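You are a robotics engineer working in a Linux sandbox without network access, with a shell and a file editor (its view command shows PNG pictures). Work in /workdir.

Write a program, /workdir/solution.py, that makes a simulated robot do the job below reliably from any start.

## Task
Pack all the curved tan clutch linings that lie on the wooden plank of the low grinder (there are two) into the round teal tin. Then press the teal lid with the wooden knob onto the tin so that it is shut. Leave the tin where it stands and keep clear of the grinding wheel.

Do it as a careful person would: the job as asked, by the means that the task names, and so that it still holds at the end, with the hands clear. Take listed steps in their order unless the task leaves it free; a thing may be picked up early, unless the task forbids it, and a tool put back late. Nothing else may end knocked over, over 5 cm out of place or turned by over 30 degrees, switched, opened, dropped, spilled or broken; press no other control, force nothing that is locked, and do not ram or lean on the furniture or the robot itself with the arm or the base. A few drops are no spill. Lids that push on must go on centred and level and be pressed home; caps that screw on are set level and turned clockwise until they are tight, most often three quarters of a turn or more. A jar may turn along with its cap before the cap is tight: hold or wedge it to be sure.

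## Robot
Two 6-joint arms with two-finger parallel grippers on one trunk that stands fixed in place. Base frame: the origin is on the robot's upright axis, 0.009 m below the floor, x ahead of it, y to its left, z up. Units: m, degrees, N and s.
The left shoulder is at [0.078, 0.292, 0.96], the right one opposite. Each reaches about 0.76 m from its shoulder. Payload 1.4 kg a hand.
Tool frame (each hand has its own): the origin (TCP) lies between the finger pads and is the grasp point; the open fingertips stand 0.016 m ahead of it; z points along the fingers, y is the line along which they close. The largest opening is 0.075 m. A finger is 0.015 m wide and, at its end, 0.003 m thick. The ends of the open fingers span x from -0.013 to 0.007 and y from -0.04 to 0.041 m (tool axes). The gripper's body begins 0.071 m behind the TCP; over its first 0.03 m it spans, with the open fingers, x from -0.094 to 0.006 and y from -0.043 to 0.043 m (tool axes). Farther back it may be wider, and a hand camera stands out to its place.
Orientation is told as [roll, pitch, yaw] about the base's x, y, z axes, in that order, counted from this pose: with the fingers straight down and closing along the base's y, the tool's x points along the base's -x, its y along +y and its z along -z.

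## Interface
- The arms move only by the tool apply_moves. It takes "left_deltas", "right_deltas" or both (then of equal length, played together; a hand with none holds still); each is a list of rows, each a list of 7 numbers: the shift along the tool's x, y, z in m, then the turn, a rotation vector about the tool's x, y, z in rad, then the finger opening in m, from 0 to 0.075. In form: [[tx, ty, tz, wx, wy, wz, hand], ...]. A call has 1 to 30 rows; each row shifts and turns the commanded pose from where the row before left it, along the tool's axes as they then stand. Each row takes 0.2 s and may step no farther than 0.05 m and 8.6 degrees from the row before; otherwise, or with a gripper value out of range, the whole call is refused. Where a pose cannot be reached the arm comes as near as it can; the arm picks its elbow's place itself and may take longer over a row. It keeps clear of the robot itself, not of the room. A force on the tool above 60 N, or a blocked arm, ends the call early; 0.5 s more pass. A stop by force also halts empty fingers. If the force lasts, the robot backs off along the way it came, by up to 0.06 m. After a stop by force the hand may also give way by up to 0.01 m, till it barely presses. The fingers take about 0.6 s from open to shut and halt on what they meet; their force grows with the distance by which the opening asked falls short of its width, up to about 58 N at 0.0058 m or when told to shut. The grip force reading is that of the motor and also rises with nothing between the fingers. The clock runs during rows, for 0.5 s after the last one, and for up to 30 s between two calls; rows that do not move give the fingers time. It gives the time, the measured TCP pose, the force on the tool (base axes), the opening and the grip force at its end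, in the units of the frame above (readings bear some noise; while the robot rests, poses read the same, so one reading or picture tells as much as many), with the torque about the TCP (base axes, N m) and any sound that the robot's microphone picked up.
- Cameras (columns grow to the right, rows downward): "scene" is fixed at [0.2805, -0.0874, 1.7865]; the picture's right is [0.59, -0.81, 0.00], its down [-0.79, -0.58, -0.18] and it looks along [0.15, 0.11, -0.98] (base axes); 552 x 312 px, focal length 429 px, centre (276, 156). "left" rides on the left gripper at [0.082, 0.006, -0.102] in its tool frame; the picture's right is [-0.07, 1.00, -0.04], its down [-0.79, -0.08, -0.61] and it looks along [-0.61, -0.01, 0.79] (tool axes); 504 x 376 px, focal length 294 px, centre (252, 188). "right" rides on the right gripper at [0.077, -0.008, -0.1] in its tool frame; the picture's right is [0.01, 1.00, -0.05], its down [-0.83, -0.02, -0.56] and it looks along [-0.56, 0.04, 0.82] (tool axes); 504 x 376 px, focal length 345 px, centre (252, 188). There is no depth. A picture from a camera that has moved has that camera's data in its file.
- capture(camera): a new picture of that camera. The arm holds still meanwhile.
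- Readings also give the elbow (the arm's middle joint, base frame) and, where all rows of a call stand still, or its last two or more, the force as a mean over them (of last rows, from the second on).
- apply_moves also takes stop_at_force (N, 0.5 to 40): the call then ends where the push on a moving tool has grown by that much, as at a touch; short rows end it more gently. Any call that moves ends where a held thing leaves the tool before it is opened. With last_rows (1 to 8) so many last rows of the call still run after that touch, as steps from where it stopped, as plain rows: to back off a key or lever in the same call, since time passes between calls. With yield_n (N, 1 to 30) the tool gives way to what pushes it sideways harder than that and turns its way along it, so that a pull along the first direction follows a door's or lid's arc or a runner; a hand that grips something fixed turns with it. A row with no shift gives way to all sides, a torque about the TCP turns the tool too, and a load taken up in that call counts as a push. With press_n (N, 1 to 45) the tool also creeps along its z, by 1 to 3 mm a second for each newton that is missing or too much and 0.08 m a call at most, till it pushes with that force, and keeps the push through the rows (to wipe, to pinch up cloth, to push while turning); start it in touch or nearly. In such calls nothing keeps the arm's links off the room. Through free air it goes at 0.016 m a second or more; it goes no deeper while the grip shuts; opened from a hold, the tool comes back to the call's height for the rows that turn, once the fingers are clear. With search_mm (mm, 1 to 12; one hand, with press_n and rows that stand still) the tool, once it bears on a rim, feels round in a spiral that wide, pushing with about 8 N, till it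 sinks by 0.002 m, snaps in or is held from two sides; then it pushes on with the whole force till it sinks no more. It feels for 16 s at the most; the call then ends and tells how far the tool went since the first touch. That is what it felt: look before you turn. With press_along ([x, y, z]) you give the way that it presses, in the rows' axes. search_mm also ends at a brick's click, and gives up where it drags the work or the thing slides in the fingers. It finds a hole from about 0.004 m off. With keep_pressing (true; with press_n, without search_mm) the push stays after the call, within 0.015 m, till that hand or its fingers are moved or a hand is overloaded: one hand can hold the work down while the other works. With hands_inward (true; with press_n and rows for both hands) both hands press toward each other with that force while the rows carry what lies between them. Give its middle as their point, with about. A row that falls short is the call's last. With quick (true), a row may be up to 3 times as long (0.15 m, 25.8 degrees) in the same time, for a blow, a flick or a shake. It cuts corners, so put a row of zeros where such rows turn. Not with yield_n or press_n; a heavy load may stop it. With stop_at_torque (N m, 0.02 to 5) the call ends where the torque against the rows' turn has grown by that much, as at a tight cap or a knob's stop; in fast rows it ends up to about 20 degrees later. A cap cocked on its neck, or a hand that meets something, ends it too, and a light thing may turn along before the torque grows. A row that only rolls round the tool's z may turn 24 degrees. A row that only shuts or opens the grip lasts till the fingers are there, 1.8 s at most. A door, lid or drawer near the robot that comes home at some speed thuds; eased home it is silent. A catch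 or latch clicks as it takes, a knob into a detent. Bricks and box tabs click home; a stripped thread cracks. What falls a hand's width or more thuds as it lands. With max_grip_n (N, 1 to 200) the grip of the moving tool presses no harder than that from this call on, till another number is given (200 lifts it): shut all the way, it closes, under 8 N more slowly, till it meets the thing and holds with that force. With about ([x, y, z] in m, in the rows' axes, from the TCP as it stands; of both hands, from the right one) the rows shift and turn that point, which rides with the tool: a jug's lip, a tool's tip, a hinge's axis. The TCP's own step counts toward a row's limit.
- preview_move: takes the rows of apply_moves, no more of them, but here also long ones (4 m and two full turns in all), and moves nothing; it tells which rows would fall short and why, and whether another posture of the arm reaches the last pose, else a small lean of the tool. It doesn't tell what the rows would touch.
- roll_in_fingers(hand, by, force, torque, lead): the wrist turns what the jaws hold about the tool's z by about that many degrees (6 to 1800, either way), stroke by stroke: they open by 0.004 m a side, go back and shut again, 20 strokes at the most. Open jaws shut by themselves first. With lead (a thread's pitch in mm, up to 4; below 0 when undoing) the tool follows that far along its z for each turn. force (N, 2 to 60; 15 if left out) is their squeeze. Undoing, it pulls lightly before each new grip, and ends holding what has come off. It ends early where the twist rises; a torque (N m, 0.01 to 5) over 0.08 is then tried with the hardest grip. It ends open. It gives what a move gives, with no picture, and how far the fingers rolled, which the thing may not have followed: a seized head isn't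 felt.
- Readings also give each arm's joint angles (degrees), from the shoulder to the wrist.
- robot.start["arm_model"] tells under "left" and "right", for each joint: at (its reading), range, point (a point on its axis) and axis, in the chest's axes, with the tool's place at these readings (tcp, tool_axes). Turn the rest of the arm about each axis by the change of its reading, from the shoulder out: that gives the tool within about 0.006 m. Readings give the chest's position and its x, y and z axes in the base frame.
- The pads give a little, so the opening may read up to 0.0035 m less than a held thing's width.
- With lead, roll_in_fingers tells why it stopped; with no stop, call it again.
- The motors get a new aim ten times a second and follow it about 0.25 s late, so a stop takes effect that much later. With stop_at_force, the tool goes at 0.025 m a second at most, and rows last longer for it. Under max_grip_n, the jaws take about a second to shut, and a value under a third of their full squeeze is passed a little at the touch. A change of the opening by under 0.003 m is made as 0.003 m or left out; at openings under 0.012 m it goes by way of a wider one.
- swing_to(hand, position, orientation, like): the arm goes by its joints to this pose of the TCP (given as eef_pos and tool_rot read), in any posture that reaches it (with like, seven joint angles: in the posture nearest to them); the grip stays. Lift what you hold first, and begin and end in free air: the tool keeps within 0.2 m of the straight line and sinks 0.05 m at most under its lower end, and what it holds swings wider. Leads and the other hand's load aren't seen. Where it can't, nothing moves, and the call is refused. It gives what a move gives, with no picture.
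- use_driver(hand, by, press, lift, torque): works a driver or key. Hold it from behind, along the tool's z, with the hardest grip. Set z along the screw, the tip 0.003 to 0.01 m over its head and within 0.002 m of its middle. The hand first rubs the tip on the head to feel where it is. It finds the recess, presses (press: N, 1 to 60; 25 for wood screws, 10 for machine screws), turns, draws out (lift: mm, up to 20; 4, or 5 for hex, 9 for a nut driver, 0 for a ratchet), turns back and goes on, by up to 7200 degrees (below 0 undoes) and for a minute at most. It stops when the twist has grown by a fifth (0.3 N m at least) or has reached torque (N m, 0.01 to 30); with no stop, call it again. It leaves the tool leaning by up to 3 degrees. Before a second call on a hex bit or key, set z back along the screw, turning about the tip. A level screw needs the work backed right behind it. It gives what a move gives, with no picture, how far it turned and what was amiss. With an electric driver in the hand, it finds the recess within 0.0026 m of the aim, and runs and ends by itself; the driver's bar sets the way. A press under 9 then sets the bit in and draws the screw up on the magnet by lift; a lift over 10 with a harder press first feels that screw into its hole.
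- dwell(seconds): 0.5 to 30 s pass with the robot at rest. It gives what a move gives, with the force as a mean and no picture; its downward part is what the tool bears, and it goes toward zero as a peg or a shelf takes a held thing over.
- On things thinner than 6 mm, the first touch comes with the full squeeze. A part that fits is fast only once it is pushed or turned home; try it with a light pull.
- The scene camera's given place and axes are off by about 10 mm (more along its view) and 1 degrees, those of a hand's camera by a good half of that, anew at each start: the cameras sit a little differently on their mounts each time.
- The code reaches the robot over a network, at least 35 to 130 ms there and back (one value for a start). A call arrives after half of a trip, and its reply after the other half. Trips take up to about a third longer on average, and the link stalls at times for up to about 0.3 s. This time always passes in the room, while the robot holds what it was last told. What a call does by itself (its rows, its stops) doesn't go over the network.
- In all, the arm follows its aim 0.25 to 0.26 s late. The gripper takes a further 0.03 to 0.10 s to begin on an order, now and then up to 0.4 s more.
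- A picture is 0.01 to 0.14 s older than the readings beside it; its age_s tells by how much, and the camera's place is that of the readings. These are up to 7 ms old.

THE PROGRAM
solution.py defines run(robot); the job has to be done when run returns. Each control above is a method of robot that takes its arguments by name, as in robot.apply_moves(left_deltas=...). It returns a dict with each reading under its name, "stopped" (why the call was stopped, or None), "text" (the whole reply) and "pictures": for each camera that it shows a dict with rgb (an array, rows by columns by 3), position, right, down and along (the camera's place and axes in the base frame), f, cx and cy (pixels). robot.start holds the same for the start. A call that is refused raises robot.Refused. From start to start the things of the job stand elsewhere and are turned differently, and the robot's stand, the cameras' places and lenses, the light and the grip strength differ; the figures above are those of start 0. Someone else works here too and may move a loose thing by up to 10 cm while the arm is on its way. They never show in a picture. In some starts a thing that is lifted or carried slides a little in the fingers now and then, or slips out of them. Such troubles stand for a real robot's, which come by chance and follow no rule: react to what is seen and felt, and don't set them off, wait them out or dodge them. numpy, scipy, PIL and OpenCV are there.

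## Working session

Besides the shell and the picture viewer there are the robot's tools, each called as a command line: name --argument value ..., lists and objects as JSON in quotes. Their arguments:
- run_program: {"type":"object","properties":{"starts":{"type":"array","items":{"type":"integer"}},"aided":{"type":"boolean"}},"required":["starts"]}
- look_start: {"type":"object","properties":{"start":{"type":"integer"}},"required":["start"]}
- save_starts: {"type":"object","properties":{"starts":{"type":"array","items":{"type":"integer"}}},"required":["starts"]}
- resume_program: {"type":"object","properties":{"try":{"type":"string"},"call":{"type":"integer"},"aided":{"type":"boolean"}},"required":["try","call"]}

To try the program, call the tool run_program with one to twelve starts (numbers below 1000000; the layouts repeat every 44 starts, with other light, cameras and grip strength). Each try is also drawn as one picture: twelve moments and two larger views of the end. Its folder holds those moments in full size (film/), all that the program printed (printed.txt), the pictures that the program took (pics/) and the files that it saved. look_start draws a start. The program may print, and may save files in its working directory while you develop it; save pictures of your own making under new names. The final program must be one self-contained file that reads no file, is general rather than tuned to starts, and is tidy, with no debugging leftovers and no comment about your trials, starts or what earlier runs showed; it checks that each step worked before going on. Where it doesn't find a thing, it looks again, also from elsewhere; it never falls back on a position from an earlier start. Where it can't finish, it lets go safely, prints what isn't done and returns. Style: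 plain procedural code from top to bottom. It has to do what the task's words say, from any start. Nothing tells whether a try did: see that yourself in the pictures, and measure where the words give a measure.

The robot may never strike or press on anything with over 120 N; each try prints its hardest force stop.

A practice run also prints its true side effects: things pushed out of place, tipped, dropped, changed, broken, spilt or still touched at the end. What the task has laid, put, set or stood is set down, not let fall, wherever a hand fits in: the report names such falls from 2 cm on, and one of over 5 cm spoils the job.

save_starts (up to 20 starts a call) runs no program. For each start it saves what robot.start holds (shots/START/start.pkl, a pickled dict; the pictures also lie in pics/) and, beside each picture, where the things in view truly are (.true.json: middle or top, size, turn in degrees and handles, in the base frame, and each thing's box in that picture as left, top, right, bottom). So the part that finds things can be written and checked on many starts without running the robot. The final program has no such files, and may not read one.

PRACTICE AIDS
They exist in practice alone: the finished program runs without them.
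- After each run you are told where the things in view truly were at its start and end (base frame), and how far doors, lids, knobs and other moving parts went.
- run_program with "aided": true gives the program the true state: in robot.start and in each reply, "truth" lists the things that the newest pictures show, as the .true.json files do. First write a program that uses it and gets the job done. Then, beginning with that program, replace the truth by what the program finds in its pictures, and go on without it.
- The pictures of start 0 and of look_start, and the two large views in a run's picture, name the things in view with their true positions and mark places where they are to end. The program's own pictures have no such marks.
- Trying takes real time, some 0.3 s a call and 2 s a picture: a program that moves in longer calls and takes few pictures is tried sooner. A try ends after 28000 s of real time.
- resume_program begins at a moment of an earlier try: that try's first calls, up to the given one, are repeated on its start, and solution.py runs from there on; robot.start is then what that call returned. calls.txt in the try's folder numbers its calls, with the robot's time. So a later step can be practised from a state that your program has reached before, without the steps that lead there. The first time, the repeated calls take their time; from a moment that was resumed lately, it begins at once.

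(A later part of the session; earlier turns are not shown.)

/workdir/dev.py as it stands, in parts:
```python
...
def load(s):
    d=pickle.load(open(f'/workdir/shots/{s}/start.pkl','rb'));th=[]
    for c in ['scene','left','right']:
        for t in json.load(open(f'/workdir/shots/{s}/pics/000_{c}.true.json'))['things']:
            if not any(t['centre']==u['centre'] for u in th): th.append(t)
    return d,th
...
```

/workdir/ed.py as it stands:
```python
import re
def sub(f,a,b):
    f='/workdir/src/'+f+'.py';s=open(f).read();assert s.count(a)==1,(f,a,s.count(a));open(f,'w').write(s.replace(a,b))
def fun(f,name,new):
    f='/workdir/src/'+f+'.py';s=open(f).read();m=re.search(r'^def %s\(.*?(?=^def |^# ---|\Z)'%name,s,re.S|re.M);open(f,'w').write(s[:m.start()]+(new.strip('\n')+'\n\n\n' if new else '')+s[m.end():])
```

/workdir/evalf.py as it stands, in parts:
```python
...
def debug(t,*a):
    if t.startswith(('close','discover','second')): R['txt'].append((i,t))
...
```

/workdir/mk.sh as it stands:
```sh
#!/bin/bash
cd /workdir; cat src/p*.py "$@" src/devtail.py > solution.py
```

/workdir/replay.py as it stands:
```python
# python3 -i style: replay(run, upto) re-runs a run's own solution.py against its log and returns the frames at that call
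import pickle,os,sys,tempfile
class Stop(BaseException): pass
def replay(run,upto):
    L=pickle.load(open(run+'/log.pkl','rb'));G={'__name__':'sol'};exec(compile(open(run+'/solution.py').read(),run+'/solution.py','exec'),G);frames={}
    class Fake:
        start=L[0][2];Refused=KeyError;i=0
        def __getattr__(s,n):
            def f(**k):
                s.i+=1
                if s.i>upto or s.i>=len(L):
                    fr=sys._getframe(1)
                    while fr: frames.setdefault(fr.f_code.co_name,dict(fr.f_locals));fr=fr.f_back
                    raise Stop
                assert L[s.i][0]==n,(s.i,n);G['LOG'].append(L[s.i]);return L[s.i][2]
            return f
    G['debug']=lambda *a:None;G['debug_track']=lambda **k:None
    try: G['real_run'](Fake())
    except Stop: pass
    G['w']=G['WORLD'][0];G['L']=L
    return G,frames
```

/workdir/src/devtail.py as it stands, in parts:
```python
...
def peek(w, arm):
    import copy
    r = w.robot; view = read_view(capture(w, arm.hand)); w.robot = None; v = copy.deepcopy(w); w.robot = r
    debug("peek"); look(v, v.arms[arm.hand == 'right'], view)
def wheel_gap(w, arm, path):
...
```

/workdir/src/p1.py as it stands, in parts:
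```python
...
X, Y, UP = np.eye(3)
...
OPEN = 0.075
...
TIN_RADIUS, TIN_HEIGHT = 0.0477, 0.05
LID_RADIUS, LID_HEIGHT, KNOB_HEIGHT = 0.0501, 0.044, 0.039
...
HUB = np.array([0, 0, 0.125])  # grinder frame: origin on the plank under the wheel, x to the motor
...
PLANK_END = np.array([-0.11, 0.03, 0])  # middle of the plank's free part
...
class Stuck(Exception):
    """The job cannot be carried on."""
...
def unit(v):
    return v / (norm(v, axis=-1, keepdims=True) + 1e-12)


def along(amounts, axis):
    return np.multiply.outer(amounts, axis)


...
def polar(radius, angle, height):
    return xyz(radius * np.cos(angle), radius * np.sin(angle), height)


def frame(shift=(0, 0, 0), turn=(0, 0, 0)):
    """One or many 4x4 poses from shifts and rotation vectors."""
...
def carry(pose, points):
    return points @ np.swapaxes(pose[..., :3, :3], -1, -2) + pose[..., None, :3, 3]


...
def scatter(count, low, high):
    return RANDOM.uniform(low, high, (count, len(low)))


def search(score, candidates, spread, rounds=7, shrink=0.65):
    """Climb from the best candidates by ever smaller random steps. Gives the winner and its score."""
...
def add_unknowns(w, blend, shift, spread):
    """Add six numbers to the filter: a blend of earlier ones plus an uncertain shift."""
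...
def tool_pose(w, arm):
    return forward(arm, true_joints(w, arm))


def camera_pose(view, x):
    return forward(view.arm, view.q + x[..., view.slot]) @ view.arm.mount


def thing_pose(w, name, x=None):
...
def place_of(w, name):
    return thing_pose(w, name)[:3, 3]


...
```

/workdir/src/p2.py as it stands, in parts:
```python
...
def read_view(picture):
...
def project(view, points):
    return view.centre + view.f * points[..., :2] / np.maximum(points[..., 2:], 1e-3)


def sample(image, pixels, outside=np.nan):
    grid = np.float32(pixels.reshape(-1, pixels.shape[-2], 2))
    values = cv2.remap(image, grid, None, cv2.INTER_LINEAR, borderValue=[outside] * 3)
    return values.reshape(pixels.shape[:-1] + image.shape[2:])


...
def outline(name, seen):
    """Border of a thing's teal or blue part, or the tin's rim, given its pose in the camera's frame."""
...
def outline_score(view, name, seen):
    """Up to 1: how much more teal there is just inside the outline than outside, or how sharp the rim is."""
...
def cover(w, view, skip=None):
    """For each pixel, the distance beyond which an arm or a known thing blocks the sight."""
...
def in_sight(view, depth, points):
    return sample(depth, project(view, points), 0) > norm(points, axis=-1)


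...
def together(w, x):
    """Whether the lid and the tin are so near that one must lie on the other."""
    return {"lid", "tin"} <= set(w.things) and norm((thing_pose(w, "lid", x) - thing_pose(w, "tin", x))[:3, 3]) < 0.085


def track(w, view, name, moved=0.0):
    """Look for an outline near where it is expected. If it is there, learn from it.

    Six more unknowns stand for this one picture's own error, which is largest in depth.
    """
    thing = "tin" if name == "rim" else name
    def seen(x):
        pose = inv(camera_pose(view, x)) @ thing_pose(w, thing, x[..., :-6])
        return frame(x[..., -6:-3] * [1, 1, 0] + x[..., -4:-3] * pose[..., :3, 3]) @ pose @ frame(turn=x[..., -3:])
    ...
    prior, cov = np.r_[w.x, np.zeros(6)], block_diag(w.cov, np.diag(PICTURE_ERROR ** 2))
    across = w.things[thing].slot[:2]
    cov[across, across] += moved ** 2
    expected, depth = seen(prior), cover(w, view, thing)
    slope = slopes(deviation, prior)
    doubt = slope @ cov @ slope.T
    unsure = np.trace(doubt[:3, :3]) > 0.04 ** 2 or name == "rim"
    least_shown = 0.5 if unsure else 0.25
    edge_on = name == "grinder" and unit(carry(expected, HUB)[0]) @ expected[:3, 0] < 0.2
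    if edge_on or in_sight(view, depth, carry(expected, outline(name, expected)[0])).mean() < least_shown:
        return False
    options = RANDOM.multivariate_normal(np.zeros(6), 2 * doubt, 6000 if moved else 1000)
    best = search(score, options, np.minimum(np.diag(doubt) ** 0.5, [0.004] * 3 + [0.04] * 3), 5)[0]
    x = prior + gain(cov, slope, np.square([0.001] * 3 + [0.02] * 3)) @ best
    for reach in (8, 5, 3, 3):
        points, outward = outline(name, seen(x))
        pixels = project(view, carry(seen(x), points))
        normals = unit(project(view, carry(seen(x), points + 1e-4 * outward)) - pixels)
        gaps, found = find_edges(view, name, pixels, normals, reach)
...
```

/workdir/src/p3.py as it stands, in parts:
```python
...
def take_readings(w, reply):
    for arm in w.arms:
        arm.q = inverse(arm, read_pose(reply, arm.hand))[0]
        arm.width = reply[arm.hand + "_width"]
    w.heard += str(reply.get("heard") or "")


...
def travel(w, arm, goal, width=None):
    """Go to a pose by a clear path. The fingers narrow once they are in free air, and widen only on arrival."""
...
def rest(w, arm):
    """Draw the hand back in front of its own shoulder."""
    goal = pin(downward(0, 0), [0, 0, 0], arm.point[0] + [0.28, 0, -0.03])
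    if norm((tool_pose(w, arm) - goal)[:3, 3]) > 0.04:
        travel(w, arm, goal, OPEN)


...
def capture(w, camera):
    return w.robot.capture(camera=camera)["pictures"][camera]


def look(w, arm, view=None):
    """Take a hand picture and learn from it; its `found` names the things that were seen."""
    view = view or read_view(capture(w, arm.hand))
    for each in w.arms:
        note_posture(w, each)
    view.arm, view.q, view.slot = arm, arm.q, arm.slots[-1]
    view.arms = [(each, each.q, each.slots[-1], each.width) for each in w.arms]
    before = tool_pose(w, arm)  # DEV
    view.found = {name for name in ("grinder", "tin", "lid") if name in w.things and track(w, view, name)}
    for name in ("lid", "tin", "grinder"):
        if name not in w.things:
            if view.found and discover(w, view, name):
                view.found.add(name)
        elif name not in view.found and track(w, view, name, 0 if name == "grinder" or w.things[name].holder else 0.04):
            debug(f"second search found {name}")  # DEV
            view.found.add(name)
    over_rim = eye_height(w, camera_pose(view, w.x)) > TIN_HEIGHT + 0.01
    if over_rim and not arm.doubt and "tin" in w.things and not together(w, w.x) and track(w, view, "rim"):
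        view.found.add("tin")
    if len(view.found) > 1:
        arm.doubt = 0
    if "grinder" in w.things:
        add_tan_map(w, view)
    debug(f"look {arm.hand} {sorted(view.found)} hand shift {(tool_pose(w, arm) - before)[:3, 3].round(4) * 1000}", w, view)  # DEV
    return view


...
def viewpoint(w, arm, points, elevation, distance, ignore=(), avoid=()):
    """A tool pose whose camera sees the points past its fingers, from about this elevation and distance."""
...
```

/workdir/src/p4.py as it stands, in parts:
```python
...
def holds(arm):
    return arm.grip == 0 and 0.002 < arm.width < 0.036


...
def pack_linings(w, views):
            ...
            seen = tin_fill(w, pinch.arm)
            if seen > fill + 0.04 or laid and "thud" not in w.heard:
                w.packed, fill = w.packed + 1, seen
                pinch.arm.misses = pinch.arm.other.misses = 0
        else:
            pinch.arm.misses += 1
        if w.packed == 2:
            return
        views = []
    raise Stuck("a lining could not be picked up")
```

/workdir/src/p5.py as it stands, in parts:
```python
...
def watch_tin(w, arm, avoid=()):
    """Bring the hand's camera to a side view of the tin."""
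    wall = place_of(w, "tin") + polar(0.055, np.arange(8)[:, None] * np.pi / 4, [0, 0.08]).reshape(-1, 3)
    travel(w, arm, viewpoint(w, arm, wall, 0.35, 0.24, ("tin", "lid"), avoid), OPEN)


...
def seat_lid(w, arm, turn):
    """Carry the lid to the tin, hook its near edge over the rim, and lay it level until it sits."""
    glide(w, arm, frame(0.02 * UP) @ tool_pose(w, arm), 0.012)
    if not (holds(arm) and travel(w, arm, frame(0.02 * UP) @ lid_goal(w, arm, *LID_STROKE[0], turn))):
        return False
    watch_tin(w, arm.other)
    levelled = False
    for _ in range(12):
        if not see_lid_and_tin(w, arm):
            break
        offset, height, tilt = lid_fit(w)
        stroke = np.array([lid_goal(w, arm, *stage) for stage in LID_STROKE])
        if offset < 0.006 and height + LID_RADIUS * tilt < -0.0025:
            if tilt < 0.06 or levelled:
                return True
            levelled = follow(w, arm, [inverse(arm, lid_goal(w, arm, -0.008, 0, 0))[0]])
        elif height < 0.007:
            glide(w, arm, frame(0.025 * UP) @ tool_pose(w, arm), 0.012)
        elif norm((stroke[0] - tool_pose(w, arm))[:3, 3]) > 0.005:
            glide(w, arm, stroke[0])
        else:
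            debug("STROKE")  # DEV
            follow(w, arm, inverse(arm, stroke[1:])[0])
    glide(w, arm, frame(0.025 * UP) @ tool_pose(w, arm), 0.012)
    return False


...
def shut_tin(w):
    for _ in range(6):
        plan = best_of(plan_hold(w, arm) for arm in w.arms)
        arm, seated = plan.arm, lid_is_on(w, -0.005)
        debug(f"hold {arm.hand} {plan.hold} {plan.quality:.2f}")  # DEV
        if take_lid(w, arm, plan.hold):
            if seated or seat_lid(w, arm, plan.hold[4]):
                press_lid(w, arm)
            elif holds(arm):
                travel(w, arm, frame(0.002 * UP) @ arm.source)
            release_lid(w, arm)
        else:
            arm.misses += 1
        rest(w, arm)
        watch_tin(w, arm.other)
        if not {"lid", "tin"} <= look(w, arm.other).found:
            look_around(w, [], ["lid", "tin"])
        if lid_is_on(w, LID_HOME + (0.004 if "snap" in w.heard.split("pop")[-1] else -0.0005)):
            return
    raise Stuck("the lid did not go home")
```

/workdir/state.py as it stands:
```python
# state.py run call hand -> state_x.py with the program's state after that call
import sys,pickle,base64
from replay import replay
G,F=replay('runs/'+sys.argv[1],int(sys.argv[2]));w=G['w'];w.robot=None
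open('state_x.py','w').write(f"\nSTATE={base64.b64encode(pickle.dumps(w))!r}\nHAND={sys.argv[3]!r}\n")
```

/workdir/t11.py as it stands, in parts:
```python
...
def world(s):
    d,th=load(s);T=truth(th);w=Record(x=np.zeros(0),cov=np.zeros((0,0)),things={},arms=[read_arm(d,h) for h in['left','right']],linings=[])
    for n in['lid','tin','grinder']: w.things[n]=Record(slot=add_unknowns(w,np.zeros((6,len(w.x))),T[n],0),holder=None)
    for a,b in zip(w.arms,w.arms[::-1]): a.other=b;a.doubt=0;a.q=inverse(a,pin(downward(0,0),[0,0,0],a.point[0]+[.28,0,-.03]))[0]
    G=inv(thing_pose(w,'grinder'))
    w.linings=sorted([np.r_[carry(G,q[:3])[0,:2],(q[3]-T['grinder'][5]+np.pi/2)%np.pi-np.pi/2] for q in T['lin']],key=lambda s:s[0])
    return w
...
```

```bash
cd /workdir && for d in runs/*; do s=${d##*start}; s=${s%%_*}; m=$((s%44)); if [ $m = 4 -o $m = 33 ]; then echo "== $d L$m"; grep -h "] hold\|STOPPED\|HEARD\|knob width" $d/dbg.txt 2>/dev/null| cut -c1-130; fi; done; echo; grep -l "left the tool" runs/*/dbg.txt
```

```text
== runs/021_start4 L4
[57 t=109] hold left [-0.4764  1.1098 -0.0135  0.0084 -0.0863] -1.25
[67 t=129] knob width 0.0204
[82 t=148] HEARD snap
== runs/025_start77 L33
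[69 t=150] hold left [-0.5535  0.817  -0.0004  0.006  -0.0041] 1.51
[75 t=164] knob width 0.0196
[90 t=186] HEARD snap
== runs/026_start121 L33
[26 t=50] STOPPED stopped in row 8 (right hand): the held thing left the tool; the commanded pose is now the measured one []
[71 t=159] HEARD thud
== runs/031_start165 L33
[75 t=154] hold left [-0.5583  0.8539 -0.0002  0.0061 -0.0012] 1.38
[87 t=171] knob width 0.0202
[100 t=191] HEARD snap
[101 t=193] HEARD pop
[102 t=194] HEARD snap
== runs/032_start4580 L4
[55 t=99] hold left [-0.4468  1.0974 -0.0222  0.0082 -0.1174] -0.03
[62 t=116] knob width 0.0204
[64 t=121] HEARD thud, thud
[64 t=121] STOPPED stopped in row 12 (left hand): the held thing left the tool; the commanded pose is now the measured one []
== runs/033_start4580 L4
[30 t=63] HEARD thud, thud
== runs/036_start4580 L4
[62 t=132] hold left [-0.466   1.0593 -0.009   0.0065 -0.098 ] 0.45
[78 t=168] hold left [-0.4474  1.1119 -0.0228  0.0083 -0.1195] -0.46
[88 t=185] knob width 0.0202
[90 t=192] HEARD thud, thud
[90 t=192] STOPPED stopped in row 7 (left hand): the held thing left the tool; the commanded pose is now the measured one []
[113 t=240] hold right [ 0.6726  0.6296 -0.0044  0.0054 -0.1667] 0.51
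[119 t=264] hold right [ 0.8432  0.6333 -0.0045  0.0054 -0.3114] -2.29
[126 t=294] hold left [-0.6529  0.8081 -0.0146  0.0055  0.0886] -2.49
[143 t=333] hold right [ 0.8128  0.6328 -0.0059  0.0055 -0.2491] -2.56
== runs/039_start4580 L4
[68 t=127] hold left [-0.4685  1.075  -0.0111  0.0068 -0.0844] 0.40
[77 t=148] knob width 0.0202
[95 t=173] HEARD snap
== runs/039_start5885 L33
[102 t=199] hold left [-0.5565  0.838  -0.0001  0.006  -0.0006] 1.41
[116 t=224] knob width 0.0201
[130 t=246] HEARD snap
== runs/041_start8804 L4
[70 t=135] hold left [-0.451   1.1597 -0.0208  0.0108 -0.1242] -1.77
[81 t=156] knob width 0.0204
[102 t=185] HEARD snap
== runs/043_start13233 L33
[87 t=168] hold left [-0.5576  0.8871 -0.      0.0058 -0.0014] 1.44
[95 t=184] knob width 0.0204
[109 t=206] HEARD snap
== runs/044_start13204 L4
[69 t=136] hold left [-0.4841  1.1312 -0.014   0.0086 -0.0994] -0.44
[79 t=160] knob width 0.02
[80 t=162] STOPPED stopped in row 4 (left hand): the held thing left the tool; the commanded pose is now the measured one []
[87 t=176] hold right [ 0.8289  0.6608  0.0002  0.0062 -0.3396] 1.57

runs/025_start53/dbg.txt
runs/026_start121/dbg.txt
runs/032_start4580/dbg.txt
runs/033_start5165/dbg.txt
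runs/036_start4580/dbg.txt
runs/036_start5750/dbg.txt
runs/039_start6065/dbg.txt
runs/041_start8823/dbg.txt
runs/044_start13201/dbg.txt
runs/044_start13204/dbg.txt
```

```bash
cd /workdir && sed -n 76,83p runs/044_start13204/calls.txt | cut -c1-120; for r in 025_start53 033_start5165 036_start5750 039_start6065 041_start8823 044_start13201; do echo == $r; grep -B4 "left the tool" runs/$r/dbg.txt | cut -c1-110; done
cat > solution.py <<'E'
import numpy as np
from scipy.spatial.transform import Rotation
def run(robot):
    r=robot.start
    R=Rotation.from_euler("xyz", r["left_tool_rot"], degrees=True).as_matrix() @ np.diag([-1, 1, -1])
    robot.capture(camera='left')
    for i in range(14):
        r=robot.apply_moves(left_deltas=[[*(R.T@[0,0,0.002]),0,0,0,0]]*2)
        print(i,r['t'],r['left_eef_pos'],r['left_width'],r['left_finger_force'],r['stopped'])
        if i%3==2: robot.capture(camera='left')
E
```

```text
76 156.6 s capture
77 158.4 s apply_moves
78 158.5 s capture
79 159.8 s apply_moves
80 162.0 s apply_moves
81 162.8 s swing_to
82 164.0 s apply_moves
83 165.4 s apply_moves
== 025_start53
[76 t=166] knob width 0.0204
[76 t=166]   glide [ 0.  0. 20.] 0.0
[77 t=167]   glide [-2.4  0.5 -3.4] 0.3
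[77 t=167] route 1 1 enough 2.0 got 2.0 ends 2.7 2.5
[78 t=169] STOPPED stopped in row 7 (left hand): the held thing left the tool; the commanded pose is now the m
== 033_start5165
[70 t=190] look right ['lid'] hand shift [0.7 0.9 0.4] lid:0.85/27/0.37
[70 t=190] lay [ 0.9821  0.5576 -0.125  -0.0013 -0.0014  0.0224] 1.58
[70 t=190] route 4 2 enough 2.0 got 2.1 ends 0.8 1.8
[71 t=195] HEARD thud
[71 t=195] STOPPED stopped in row 4 (right hand): the held thing left the tool; the commanded pose is now the 
== 036_start5750
[63 t=134] knob width 0.0202
[63 t=134]   glide [ 0.  0. 20.] 0.0
[64 t=136]   glide [ 4.5 -1.1  4.2] 0.9
[64 t=136] route 2 1 enough 2.0 got 2.2 ends 2.0 2.5
[65 t=141] STOPPED stopped in row 7 (left hand): the held thing left the tool; the commanded pose is now the m
== 039_start6065
[77 t=146] knob width 0.0198
[77 t=146]   glide [ 0.  0. 20.] 0.0
[78 t=147]   glide [ 0.7 -0.5  2.2] 0.2
[78 t=147] route 2 1 enough 2.0 got 2.1 ends 2.4 2.6
[79 t=150] STOPPED stopped in row 1 (left hand): the held thing left the tool; the commanded pose is now the m
== 041_start8823
[90 t=170] knob width 0.0205
[90 t=170]   glide [ 0.  0. 20.] 0.0
[91 t=171]   glide [ 2.9 -1.5  3.7] 0.5
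[91 t=171] route 2 1 enough 2.0 got 2.2 ends 2.2 2.6
[92 t=176] STOPPED stopped in row 6 (left hand): the held thing left the tool; the commanded pose is now the m
== 044_start13201
[72 t=146] look left ['lid', 'tin'] hand shift [-0.2  0.8 -0.5] tin:1.00/24/0.24 lid:0.83/63/0.37
[72 t=146]   glide [-1.5 -0.6 -0.8] 0.6
[73 t=147] knob width 0.0196
[73 t=147]   glide [ 0.  0. 20.] 0.0
[74 t=149] STOPPED stopped in row 3 (left hand): the held thing left the tool; the commanded pose is now the m
```

resume_program --try "044_start13204" --call 79

```text
start 13204: the program ran to its end; ended at 175 s after 19 calls; force stops 0; side effects: tin/cap is still touched; picture: runs/045_start13204/film.png
truly, at the start (base frame, m): clutch lining middle [0.535, -0.154, 0.554], turned 105.0 degrees; packing tin middle [0.558, -0.04, 0.573], turned -96.0 degrees; clutch lining middle [0.48, -0.071, 0.554], turned -86.0 degrees; low grinder wheel middle [0.685, -0.331, 0.673], turned to -0.0 degrees (shut 0.0, open 360.0); low grinder switch middle [0.637, -0.367, 0.585], turned to -12.0 degrees (shut -12.0, open 12.0)
truly, at the end (base frame, m): clutch lining middle [0.554, -0.022, 0.56], turned -165.0 degrees; packing tin middle [0.558, -0.04, 0.573], turned -96.0 degrees; clutch lining middle [0.562, -0.044, 0.558], turned -47.0 degrees; lid middle [0.657, -0.006, 0.594], turned -95.0 degrees; low grinder wheel middle [0.685, -0.331, 0.673], turned to -0.0 degrees (shut 0.0, open 360.0); low grinder switch middle [0.637, -0.367, 0.585], turned to -12.0 degrees (shut -12.0, open 12.0); fan rotor middle [0.165, -0.481, 0.533], turned to 0.0 degrees (shut 0.0, open 360.0)
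truly, parts that move: low grinder wheel turns from 0 (shut) to 360 (open) degrees: -0 at the start, -0 to -0 on the way, -0 at the end; low grinder switch turns from -12 (shut) to 12 (open) degrees: -12 at the start, -12 to -12 on the way, -12 at the end; fan rotor turns from 0 (shut) to 360 (open) degrees: 0 at the start, 0 to 0 on the way, 0 at the end
0 161.0 [0.6623, -0.015, 0.5955] 0.02 55.1 None
1 162.0 [0.6604, -0.0136, 0.5954] 0.02 55.0 None
2 163.1 [0.6586, -0.0131, 0.5957] 0.02 55.1 None
3 164.2 [0.6574, -0.0114, 0.596] 0.0198 55.0 None
4 165.2 [0.655, -0.011, 0.5971] 0.0198 55.1 None
5 166.2 [0.653, -0.0098, 0.5971] 0.0198 54.9 None
6 167.4 [0.6507, -0.0086, 0.5975] 0.0214 0.1 None
7 168.4 [0.6488, -0.0084, 0.5979] 0.0198 54.8 None
8 169.4 [0.6487, -0.0079, 0.6023] 0.0198 54.7 None
9 170.6 [0.6486, -0.0084, 0.6062] 0.0198 55.4 None
10 171.7 [0.649, -0.0084, 0.6092] 0.0198 54.3 None
11 172.7 [0.6486, -0.0083, 0.6131] 0.0198 55.0 None
12 173.8 [0.6505, -0.0093, 0.6184] 0.0198 54.9 None
13 174.8 [0.6501, -0.009, 0.6223] 0.0198 54.5 None
```

```bash
cd /workdir && for r in 025_start53 036_start5750 039_start6065 041_start8823 044_start13201; do echo == $r; grep "] hold\|discover lid" runs/$r/dbg.txt | cut -c1-110; done; grep -h "] hold left" runs/0[34]*/dbg.txt | sed 's/.*hold left \[ *//' | awk '{print $2}' | sort -n | awk '{a[NR]=$1} END{print NR,a[int(NR*.1)],a[int(NR*.25)],a[int(NR*.5)],a[int(NR*.75)],a[int(NR*.9)]}'
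```

```text
== 025_start53
[70 t=154] hold left [-0.4399  0.8687  0.0001  0.006  -0.0008] 1.28
[89 t=193] hold left [-0.464   0.8897  0.0001  0.0061  0.0244] 1.30
== 036_start5750
[58 t=124] hold left [-0.4583  0.737  -0.      0.0061 -0.0023] 1.57
[77 t=166] hold left [-0.4582  0.7619 -0.0001  0.0061 -0.0004] 1.55
== 039_start6065
[64 t=120] hold left [-0.5671  0.9367  0.0001  0.006  -0.0023] 1.24
[86 t=163] discover lid 0.38
[89 t=171] discover lid 0.79
[91 t=174] hold left [-0.5712  0.9287  0.0003  0.0058 -0.0001] 1.26
== 041_start8823
[81 t=150] hold left [-0.6282  0.886  -0.0006  0.006  -0.0045] 1.35
[99 t=189] discover lid 0.47
[102 t=197] discover lid 0.89
[104 t=201] hold left [-0.6247  0.9282 -0.0001  0.006  -0.0035] 1.39
== 044_start13201
[62 t=125] hold left [-0.6069  0.9255  0.0002  0.0059  0.0032] 1.25
[81 t=162] discover lid 0.46
[84 t=170] discover lid 0.80
[86 t=173] hold left [-0.6066  0.9579  0.0001  0.0059  0.0028] 1.29
109 0.6559 0.8336 0.9276 0.9667 1.075
```

```bash
cd /workdir && python3 - <<'E'
from ed import *
fun('p2','discover','''
def discover(w, view, name):
    """Search for a thing whose place is unknown. It rests on the plank beside the others, or, if it is the lid, on the tin."""
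    known, w.things = w.things, {other: thing for other, thing in w.things.items() if other != name}
    beside = "tin" if "tin" in w.things else "lid"
    to_camera, near = inv(camera_pose(view, w.x)), place_of(w, beside)
    extent = np.array({"lid": [0.2, 0.2, 0.008, 0.5, 0.5, 0], "tin": [0.28, 0.28, 0.02, 0, 0, 0],
                       "grinder": [0.28, 0.28, 0.02, 0, 0, np.pi]}[name])
    unclaimed = Record(**dict(vars(view), teal=np.where(cover(w, view) < 9, np.nan, view.teal)))
    def place(c):
        on_tin = norm(c[..., :2], axis=-1) < TIN_RADIUS
        height = np.where(on_tin, TIN_HEIGHT - 0.005, LID_RADIUS * np.sin(norm(c[..., 3:5], axis=-1)))
        return near + c[..., :3].clip(-2 * extent[:3], 2 * extent[:3]) + along(height, UP)
    def score(c):
        seen, away = to_camera @ frame(place(c), c[:, 3:]), norm(c[:, :2], axis=1)
        if name == "lid":
            dome = sample(view.teal, project(view, carry(seen, polar(0.03, np.arange(12) * np.pi / 6, 0.018))), 0)
            possible = ((dome > 0.3).mean(1) > 0.7) & ((away < TIN_RADIUS) | (away > 0.085))
            return outline_score(view, name, seen) * possible - 0.2 * norm(c[:, 3:], axis=1)
        possible = away > 0.09 if name == "tin" else (seen[:, :3, 0] * seen[:, :3, 3]).sum(1) > 0.05
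        return outline_score(unclaimed, name, seen) * possible
    best, quality = search(score, scatter(40000, -extent, extent), extent * [0.03, 0.03, 0.3, 0.3, 0.3, 0.08], 9)
    debug(f"discover {name} {quality:.2f} {best}")  # DEV
    if quality > (0.55 if name == "lid" else 0.38):
        blend, spread = np.zeros((6, len(w.x))), extent * [0.1, 0.1, 0.6, 0.3, 0.3, 0.1]
        best[:3] = place(best)
        if name != "lid":
            blend[2, w.things[beside].slot[2]], best[2], spread[2] = 1, 0, 3e-4
        w.things[name] = Record(slot=add_unknowns(w, blend, best, spread), holder=None)
        if track(w, view, name):
            return True
    w.things = known
    return False
''')
E
cat t44.py | head -30; ls *.py | tr '\n' ' '
```

```text
# clearance of commanded and reached poses to the grinder, with the run's final calibration
from dev import *
r='runs/'+sys.argv[1];w=pickle.load(open(r+'/world.pkl','rb'));L=pickle.load(open(r+'/log.pkl','rb'));np.set_printoptions(precision=0)
for a in w.arms:
    P=read_pose(L[0][2],a.hand);wd=a.width
    for i,(n,k,o) in enumerate(L):
        if n=='swing_to' and k['hand']==a.hand: P=read_pose(o,a.hand)
        if a.hand+'_deltas' in k:
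            Ps=[P]
            for row in k[a.hand+'_deltas']: P=P@frame(row[:3],row[3:6]);Ps.append(P)
            q=inverse(a,np.array(Ps+[read_pose(o,a.hand)]))[0];q=np.array([x+joint_error(w,a,x) for x in q]);b=hand_balls(a,o[a.hand+'_width'])
            C,rad=body(a,q,b);g=(distances(w,C)['grinder']-rad)*1000;j,m=np.unravel_index(g[:-1].argmin(),g[:-1].shape)
            if g.min()<float(sys.argv[2]): print(a.hand[0],i,f'cmd {g[j,m]:.0f} row {j}/{len(Ps)-1} end {g[-1].min():.0f} ball',carry(inv(forward(a,q[j])),C[j,m])[0]*1000,rad[m],'at',carry(inv(thing_pose(w,'grinder')),C[j,m])[0]*1000,'w',o[a.hand+'_width'])
align.py align2.py common.py dev.py dumpev.py dumproutes.py e.py e1.py e2.py e3.py e4.py e5.py e6.py e_.py ed.py err1.py err2.py err3.py err4.py err5.py evalf.py evq.py evs.py feas.py fr.py g1.py grid.py kin.py mkres.py mkt.py mont.py p2_before.py picks.py plan.py replay.py sfm.py snap.py solution.py state.py state_x.py t1.py t10.py t11.py t12.py t13.py t14.py t15.py t16.py t17.py t18.py t19.py t2.py t20.py t21.py t22.py t23.py t24.py t25.py t26.py t27.py t28.py t29.py t3.py t30.py t31.py t32.py t33.py t34.py t35.py t36.py t37.py t38.py t39.py t4.py t40.py t41.py t42.py t43.py t44.py t45.py t46.py t47.py t48.py t49.py t5.py t50.py t51.py t52.py t53.py t6.py t7.py t8.py t9.py tab.py tab2.py tail_x.py top.py wheelturn.py 
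```

```bash
cd /workdir && python3 - <<'E'
from ed import *
fun('p2','discover','''
def discover(w, view, name):
    """Search for a thing whose place is unknown. It rests on the plank beside the others; the lid may also lie on the tin."""
    known, w.things = w.things, {other: thing for other, thing in w.things.items() if other != name}
    beside = next(other for other in ("tin", "grinder", "lid") if other in w.things)
    to_camera, near = inv(camera_pose(view, w.x)), place_of(w, beside)
    extent = np.array({"lid": [0.2, 0.2, 0.008, 0.5, 0.5, 0], "tin": [0.28, 0.28, 0.02, 0, 0, 0],
                       "grinder": [0.28, 0.28, 0.02, 0, 0, np.pi]}[name])
    unclaimed = Record(**dict(vars(view), teal=np.where(cover(w, view) < 9, np.nan, view.teal)))
    def lid_place(c):
        propped = LID_RADIUS * np.sin(norm(c[..., 3:], axis=-1))
        return near + c[..., :3] + along(np.where(norm(c[..., :2], axis=-1) < TIN_RADIUS, TIN_HEIGHT, propped), UP)
    def lid_score(c):
        seen, away = to_camera @ frame(lid_place(c), c[:, 3:]), norm(c[:, :2], axis=1)
        dome = sample(view.teal, project(view, carry(seen, polar(0.03, np.arange(12) * np.pi / 6, 0.018))), 0)
        possible = ((dome > 0.3).mean(1) > 0.7) & ((away < TIN_RADIUS) | (away > 0.085)) & (abs(c[:, 2]) < 0.016)
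        return outline_score(view, name, seen) * possible - 0.2 * norm(c[:, 3:], axis=1)
    def score(c):
        seen = to_camera @ frame(near + c[:, :3], c[:, 3:])
        possible = norm(c[:, :2], axis=1) > 0.09 if name == "tin" else (seen[:, :3, 0] * seen[:, :3, 3]).sum(1) > 0.05
        return outline_score(unclaimed, name, seen) * possible
    best, quality = search(lid_score if name == "lid" else score, scatter(40000, -extent, extent),
                           extent * [0.03, 0.03, 0.3, 0.3, 0.3, 0.08], 9)
    debug(f"discover {name} {quality:.2f} {best}")  # DEV
    if quality > (0.55 if name == "lid" else 0.38):
        blend, spread = np.zeros((6, len(w.x))), extent * [0.1, 0.1, 0.6, 0.3, 0.3, 0.1]
        best[:3] = lid_place(best)
        if name != "lid":
            blend[2, w.things[beside].slot[2]], best[2], spread[2] = 1, 0, 3e-4
        w.things[name] = Record(slot=add_unknowns(w, blend, best, spread), holder=None)
        if track(w, view, name):
            return True
    w.things = known
    return False
''')
sub('p2','''def track(w, view, name, moved=0.0):''','''def shown(w, view, name):
    """What share of an outline should be in sight."""
    thing = "tin" if name == "rim" else name
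    seen = inv(camera_pose(view, w.x)) @ thing_pose(w, thing)
    if name == "grinder" and unit(carry(seen, HUB)[0]) @ seen[:3, 0] < 0.2:
        return 0
    return in_sight(view, cover(w, view, thing), carry(seen, outline(name, seen)[0])).mean()


def track(w, view, name, moved=0.0):''')
sub('p2','''    edge_on = name == "grinder" and unit(carry(expected, HUB)[0]) @ expected[:3, 0] < 0.2
    if edge_on or in_sight(view, depth, carry(expected, outline(name, expected)[0])).mean() < least_shown:
''','''    if shown(w, view, name) < least_shown:
''')
sub('p3','''def look(w, arm, view=None):
    """Take a hand picture and learn from it; its `found` names the things that were seen."""
    view = view or read_view(capture(w, arm.hand))
''','''def look(w, arm, wanted=()):
    """Take a hand picture and learn from it; its `found` names what was seen. Wanted things are sought everywhere."""
    view = read_view(capture(w, arm.hand))
''')
sub('p3','''    for name in ("lid", "tin", "grinder"):
        if name not in w.things:
            if view.found and discover(w, view, name):
                view.found.add(name)
        elif name not in view.found and track(w, view, name, 0 if name == "grinder" or w.things[name].holder else 0.04):
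            debug(f"second search found {name}")  # DEV
            view.found.add(name)
''','''    for name in [name for name in ("lid", "tin", "grinder") if name not in view.found]:
        thing = w.things.get(name)
        if thing and track(w, view, name, 0 if name == "grinder" or thing.holder else 0.04):
            debug(f"second search found {name}")  # DEV
            view.found.add(name)
        elif name in wanted and view.found and (not thing or shown(w, view, name) > 0.5) and discover(w, view, name):
            view.found.add(name)
''')
fun('p3','look_around','''
def look_around(w, wanted):
    """Look from one new place after another until each of the wanted things has been seen twice in the same place."""
    views, eyes, sighted = [], [], []
    for arm in (w.arms[0], w.arms[0], w.arms[1]) * 3:
        middle = carry(thing_pose(w, "grinder"), PLANK_END)[0] if "grinder" in w.things else place_of(w, "lid")
        around = middle + polar(0.13, np.arange(8)[:, None] * np.pi / 4, [0, 0.1]).reshape(-1, 3)
        rest(w, arm.other)
        travel(w, arm, viewpoint(w, arm, around, 0.8, 0.36, ("grinder", "tin", "lid"), eyes), OPEN)
        views.append(look(w, arm, wanted))
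        eyes.append(camera_pose(views[-1], w.x)[:3, 3])
        sighted += [w.things[name] for name in views[-1].found]
        missing = [name for name in wanted if sum(thing is w.things.get(name) for thing in sighted) < 2]
        if not missing:
            return views
    raise Stuck("could not find the " + " and the ".join(missing))
''')
sub('p3','''    views = []
    look_around(w, views, ["lid", "tin", "grinder"])
    return views
''','''    return look_around(w, ["lid", "tin", "grinder"])
''')
sub('p5','''        watch_tin(w, arm.other)
        if not {"lid", "tin"} <= look(w, arm.other).found:
            look_around(w, [], ["lid", "tin"])
''','''        if together(w, w.x):
            watch_tin(w, arm.other)
        if not (together(w, w.x) and {"lid", "tin"} <= look(w, arm.other).found):
            look_around(w, ["lid", "tin"])
''')
sub('devtail','''    r = w.robot; view = read_view(capture(w, arm.hand)); w.robot = None; v = copy.deepcopy(w); w.robot = r
    debug("peek"); look(v, v.arms[arm.hand == 'right'], view)''','''    r = w.robot; w.robot = None; v = copy.deepcopy(w); w.robot = v.robot = r
    debug("peek"); look(v, v.arms[arm.hand == 'right'])''')
E
./mk.sh; cat dev.py; cat mkres.py | head -40
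```

```text
import glob,pickle,json,os,sys,time
def debug_track(**k): pass
def debug(*a): pass
for f_ in sorted(glob.glob('/workdir/src/p*.py')): exec(compile(open(f_).read(),f_,'exec'))
np.set_printoptions(precision=4,suppress=True,linewidth=200)
STARTS=sorted(int(x) for x in os.listdir('/workdir/shots'))
def load(s):
    d=pickle.load(open(f'/workdir/shots/{s}/start.pkl','rb'));th=[]
    for c in ['scene','left','right']:
        for t in json.load(open(f'/workdir/shots/{s}/pics/000_{c}.true.json'))['things']:
            if not any(t['centre']==u['centre'] for u in th): th.append(t)
    return d,th
def truth(th):
    tin=[t for t in th if t['name']=='packing tin'][0];a=np.radians(tin['yaw']+31.4);u=polar(1,a,0);v=np.cross(UP,u)
    o=np.r_[tin['centre'][:2],tin['foot_top_z'][0]]
    r=dict(tin=np.r_[o,0,0,0],lid=np.r_[o+.0225*u+.115*v,0,0,0],grinder=np.r_[o+.137*u-.009*v,0,0,a],lin=[])
    for t in th:
        if t['name']=='lid': r['lid'][:3]=np.r_[t['centre'][:2],t['foot_top_z'][0]]
        if t['name']=='low grinder wheel': r['grinder'][:2]=t['pivot'][:2]
        if t['name']=='clutch lining': r['lin'].append(np.r_[t['centre'][:2],t['foot_top_z'][0],np.radians(t['yaw'])])
    return r
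def montage(ims,out,n):
    h=max(i.shape[0] for i in ims);w=max(i.shape[1] for i in ims);M=np.zeros((h*((len(ims)+n-1)//n),w*n,3),'u1')
    for k,i in enumerate(ims): M[k//n*h:k//n*h+i.shape[0],k%n*w:k%n*w+i.shape[1]]=i
    cv2.imwrite(out,M)
def jac(arm,q):
    P=forward(arm,q);Q=forward(arm,q+1e-5*np.eye(6))
    return np.hstack([(Q-P)[:,:3,3],turn_of(Q@inv(P))]).T/1e-5
def plot(panels,out,W=1300,H=170):
    ims=[]
    for P in panels:
        P=np.array(P);im=np.full((H,W,3),255,'u1');lo,hi=P.min(),P.max();Y=lambda v:H-6-(v-lo)/(hi-lo+1e-9)*(H-12)
        cv2.line(im,(0,int(Y(0))),(W,int(Y(0))),(200,200,200));cv2.line(im,(0,H-1),(W,H-1),(0,0,0))
        for p,c in zip(P,[(0,0,0),(0,0,255),(255,0,0),(0,160,0),(200,0,200),(0,160,200)]):
            pts=np.int32(np.column_stack([np.linspace(50,W-5,len(p)),Y(p)]));cv2.polylines(im,[pts],False,c,1,16)
            for q in pts: cv2.circle(im,q.tolist(),2,c,-1)
        cv2.putText(im,'%.2f'%hi,(0,12),0,.4,(0,0,0));cv2.putText(im,'%.2f'%lo,(0,H-5),0,.4,(0,0,0));ims.append(im)
    cv2.imwrite(out,np.vstack(ims))
# python3 mkres.py run call exp.py : solution that resumes with the world state of that run
import sys,pickle,base64,zlib,os
from replay import replay
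G,F=replay(sys.argv[1],int(sys.argv[2]));w=G['w'];w.robot=None
open('exp/state.py','w').write("import base64,zlib\nSTATE=%r\ndef resumed(robot):\n    w=pickle.loads(zlib.decompress(base64.b64decode(STATE)));w.robot=robot;WORLD.append(w);return w\n"%base64.b64encode(zlib.compress(pickle.dumps(w))).decode())
os.system('./mk.sh exp/state.py '+sys.argv[3])
```

```bash
cd /workdir && cat > t54.py <<'E'
# lid discovery in every far picture of runs
from dev import *
import copy
for r in sys.argv[1:]:
    w0=pickle.load(open(f'runs/{r}/world.pkl','rb'));L=pickle.load(open(f'runs/{r}/log.pkl','rb'));out=[];Q=[]
    def debug(t,*a):
        if t.startswith('discover'): Q.append(t.split()[2])
    discover.__globals__['debug']=debug
    for i,(n,k,o) in enumerate(L):
        if n=='capture' and k['camera']!='scene':
            w=copy.deepcopy(w0);w.things.pop('lid',None);w.linings=[]
            last=[x[2] for x in L[:i+1] if 'left_eef_pos' in x[2]][-1];take_readings(w,last)
            if min(a.width for a in w.arms)<0.07: continue
            w.robot=Record(capture=lambda camera:o);Q.clear();a=w.arms[k['camera']=='right'];v=look(w,a,['lid'])
            if 'lid' in v.found:
                P=thing_pose(w,'lid');d=thing_pose(w,'grinder')[:3,:3].T@(P[:3,3]-place_of(w,'tin'));out.append(f"{i}:{Q[0]} {(d*1000).round().astype(int).tolist()} {np.degrees(norm(P[:2,2])):.0f}")
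            else: out.append(f"{i}:{Q[0] if Q else ''} -")
    print(r,' | '.join(out))
E
export OMP_NUM_THREADS=1; (python3 t54.py 044_start13204 044_start13201 044_start13209 > a.txt &  python3 t54.py 041_start8823 044_start13235 043_start13222 043_start13234 > b.txt; wait); cat a.txt b.txt
```

```text
044_start13204 2:0.74 [29, 119, -6] 1 | 4:-0.00 - | 7:0.88 [26, 116, -3] 0 | 9:0.73 [24, 116, -1] 0 | 12:0.52 - | 15:-0.00 - | 40:-0.00 - | 44:0.12 - | 46:0.43 - | 69:0.07 - | 87:0.27 - | 96:0.91 [20, 112, -1] 0 | 98:0.85 [21, 114, -3] 1 | 100:0.88 [20, 113, -2] 0 | 103:0.56 [19, 115, -1] 1 | 106:0.62 [21, 116, -3] 1 | 108:0.72 [20, 114, -2] 1 | 111:0.43 - | 114:0.70 [20, 114, -1] 0 | 116:0.76 [20, 112, -2] 1 | 119:0.63 [19, 116, -2] 1
044_start13201 2:0.19 - | 4:0.33 - | 7:0.78 [26, 117, -4] 0 | 9:0.83 [22, 115, 0] 1 | 12:0.76 [23, 117, -2] 1 | 14:0.62 [22, 116, -1] 0 | 37:-0.00 - | 39:0.07 - | 41:0.53 - | 62:0.57 [22, 117, -2] 2 | 81:0.10 - | 84:0.80 [22, 115, -4] 1 | 86:0.78 [19, 113, -1] 0 | 114:0.40 -
044_start13209 2:0.25 - | 4:0.56 [21, 117, -1] 1 | 7:0.87 [25, 117, -3] 0 | 9:0.90 [21, 115, 2] 1 | 12:0.78 [23, 116, -1] 0 | 14:0.52 - | 42:0.49 - | 44:0.53 - | 47:0.84 [23, 116, 0] 1 | 61:0.47 - | 63:0.66 [22, 113, 1] 1 | 86:-0.00 - | 116:0.64 [0, -1, 37] 1
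041_start8823 2:0.62 [22, 116, 0] 1 | 4:0.36 - | 7:0.91 [20, 115, 2] 1 | 9:0.88 [21, 115, 2] 1 | 12:0.67 [24, 118, -4] 1 | 14:0.43 - | 37: - | 39:0.24 - | 42:0.64 [23, 117, -3] 1 | 58:0.21 - | 60:0.62 [23, 116, -1] 1 | 81: - | 99:0.34 - | 102:0.89 [19, 118, 0] 0 | 104:0.89 [17, 118, 1] 1 | 133:0.29 -
044_start13235 2:0.87 [25, 116, -1] 1 | 4:0.70 [23, 115, 1] 1 | 7:0.92 [23, 115, 0] 1 | 9:0.90 [22, 115, 2] 1 | 12:0.24 - | 14:0.80 [24, 116, -1] 1 | 35:0.65 [23, 115, 0] 0 | 37:0.58 [23, 115, 0] 1 | 39:0.67 [23, 115, -1] 1 | 56:0.63 [23, 114, 1] 0 | 58:0.68 [23, 118, -3] 2 | 82:0.65 - | 116:0.32 -
043_start13222 2:0.75 [28, 118, -5] 2 | 4:0.12 - | 7:0.84 [28, 118, -6] 1 | 9:0.84 [24, 116, -3] 0 | 12:0.66 [23, 116, -1] 1 | 15:0.16 - | 42: - | 44:0.39 - | 46:0.61 [23, 117, -3] 1 | 60:0.26 - | 62:0.36 - | 77:0.36 - | 79:0.63 [23, 117, -2] 1 | 106: - | 154:0.25 -
043_start13234 2:-0.00 - | 4:0.36 - | 7:0.74 [24, 116, -2] 0 | 9:0.74 [23, 116, 0] 1 | 12:0.44 - | 15:0.61 [25, 117, -3] 0 | 18:0.74 [23, 116, -2] 1 | 21:0.41 - | 48: - | 52:0.35 - | 54:0.59 [24, 118, -4] 1 | 78: - | 80: - | 117:0.35 -
```

```bash
cd /workdir && cat > exp/faults.py <<'E'

import os
FR = np.random.default_rng(int.from_bytes(os.urandom(4), 'big'))
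FAULT = {'lining': FR.integers(3, 45), 'lid': FR.integers(5, 42)}
_send = send
def send(w, arm, aims, **options):
    kind = 'lid' if arm.lift else 'lining'
    real = w.robot
    class P:
        def __getattr__(s, n): return getattr(real, n)
        def apply_moves(s, **k):
            rows = k[arm.hand + '_deltas']
            if len(arm.load) and holds(arm) and FAULT[kind] >= 0:
                i = FAULT[kind]; FAULT[kind] -= len(rows)
                if i < len(rows):
                    key = arm.hand + '_deltas'
                    r = real.apply_moves(**{key: rows[:i + 1]}); take_readings(w, r)
                    p = carry(inv(thing_pose(w, 'grinder')) @ tool_pose(w, arm), arm.load[:, :3]); t = carry(inv(thing_pose(w, 'grinder')), place_of(w, 'tin'))[0]
                    debug(f"FAULT {kind} at {((p.mean(0) - t) * 1000).round()} low {p[:, 2].min() * 1000:.0f}")
                    r = dict(real.apply_moves(**{key: [[0] * 6 + [arm.width + 0.004]] * 1 + [[0] * 7] * 2})); r['stopped'] = 'fault'
                    return r
            return real.apply_moves(**k)
    w.robot = P()
    try: return _send(w, arm, aims, **options)
    finally: w.robot = real
E
./mk.sh exp/faults.py; python3 - <<'E'
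import pickle
for r in ('044_start13240','044_start13237','043_start13226'):
    L=pickle.load(open(f'/workdir/runs/{r}/log.pkl','rb'))
    print([ (len(v),h[0]) for n,k,o in L for h,v in k.items() if h.endswith('deltas') and v[-1][-1]==0])
E
```

```text
[(2, 'r'), (15, 'r'), (8, 'r'), (2, 'l'), (30, 'l'), (7, 'l'), (1, 'l'), (7, 'l'), (1, 'l'), (1, 'l'), (1, 'l'), (2, 'l'), (3, 'l'), (10, 'l'), (3, 'l'), (9, 'l'), (8, 'l'), (8, 'l'), (8, 'l')]
[(2, 'r'), (30, 'r'), (1, 'r'), (1, 'r'), (8, 'r'), (2, 'r'), (24, 'r'), (7, 'r'), (2, 'l'), (3, 'l'), (11, 'l'), (3, 'l'), (1, 'l'), (9, 'l'), (8, 'l'), (8, 'l'), (8, 'l'), (8, 'l')]
[(2, 'r'), (20, 'r'), (8, 'r'), (2, 'r'), (20, 'r'), (7, 'r'), (2, 'l'), (3, 'l'), (11, 'l'), (3, 'l'), (9, 'l'), (3, 'l'), (8, 'l'), (8, 'l'), (8, 'l'), (8, 'l'), (8, 'l')]
```

```bash
cd /workdir && sed -i "s/'lid': FR.integers(5, 42)/'lid': FR.integers(4, 22)/" exp/faults.py && ./mk.sh exp/faults.py
```

```text
(no output)
```

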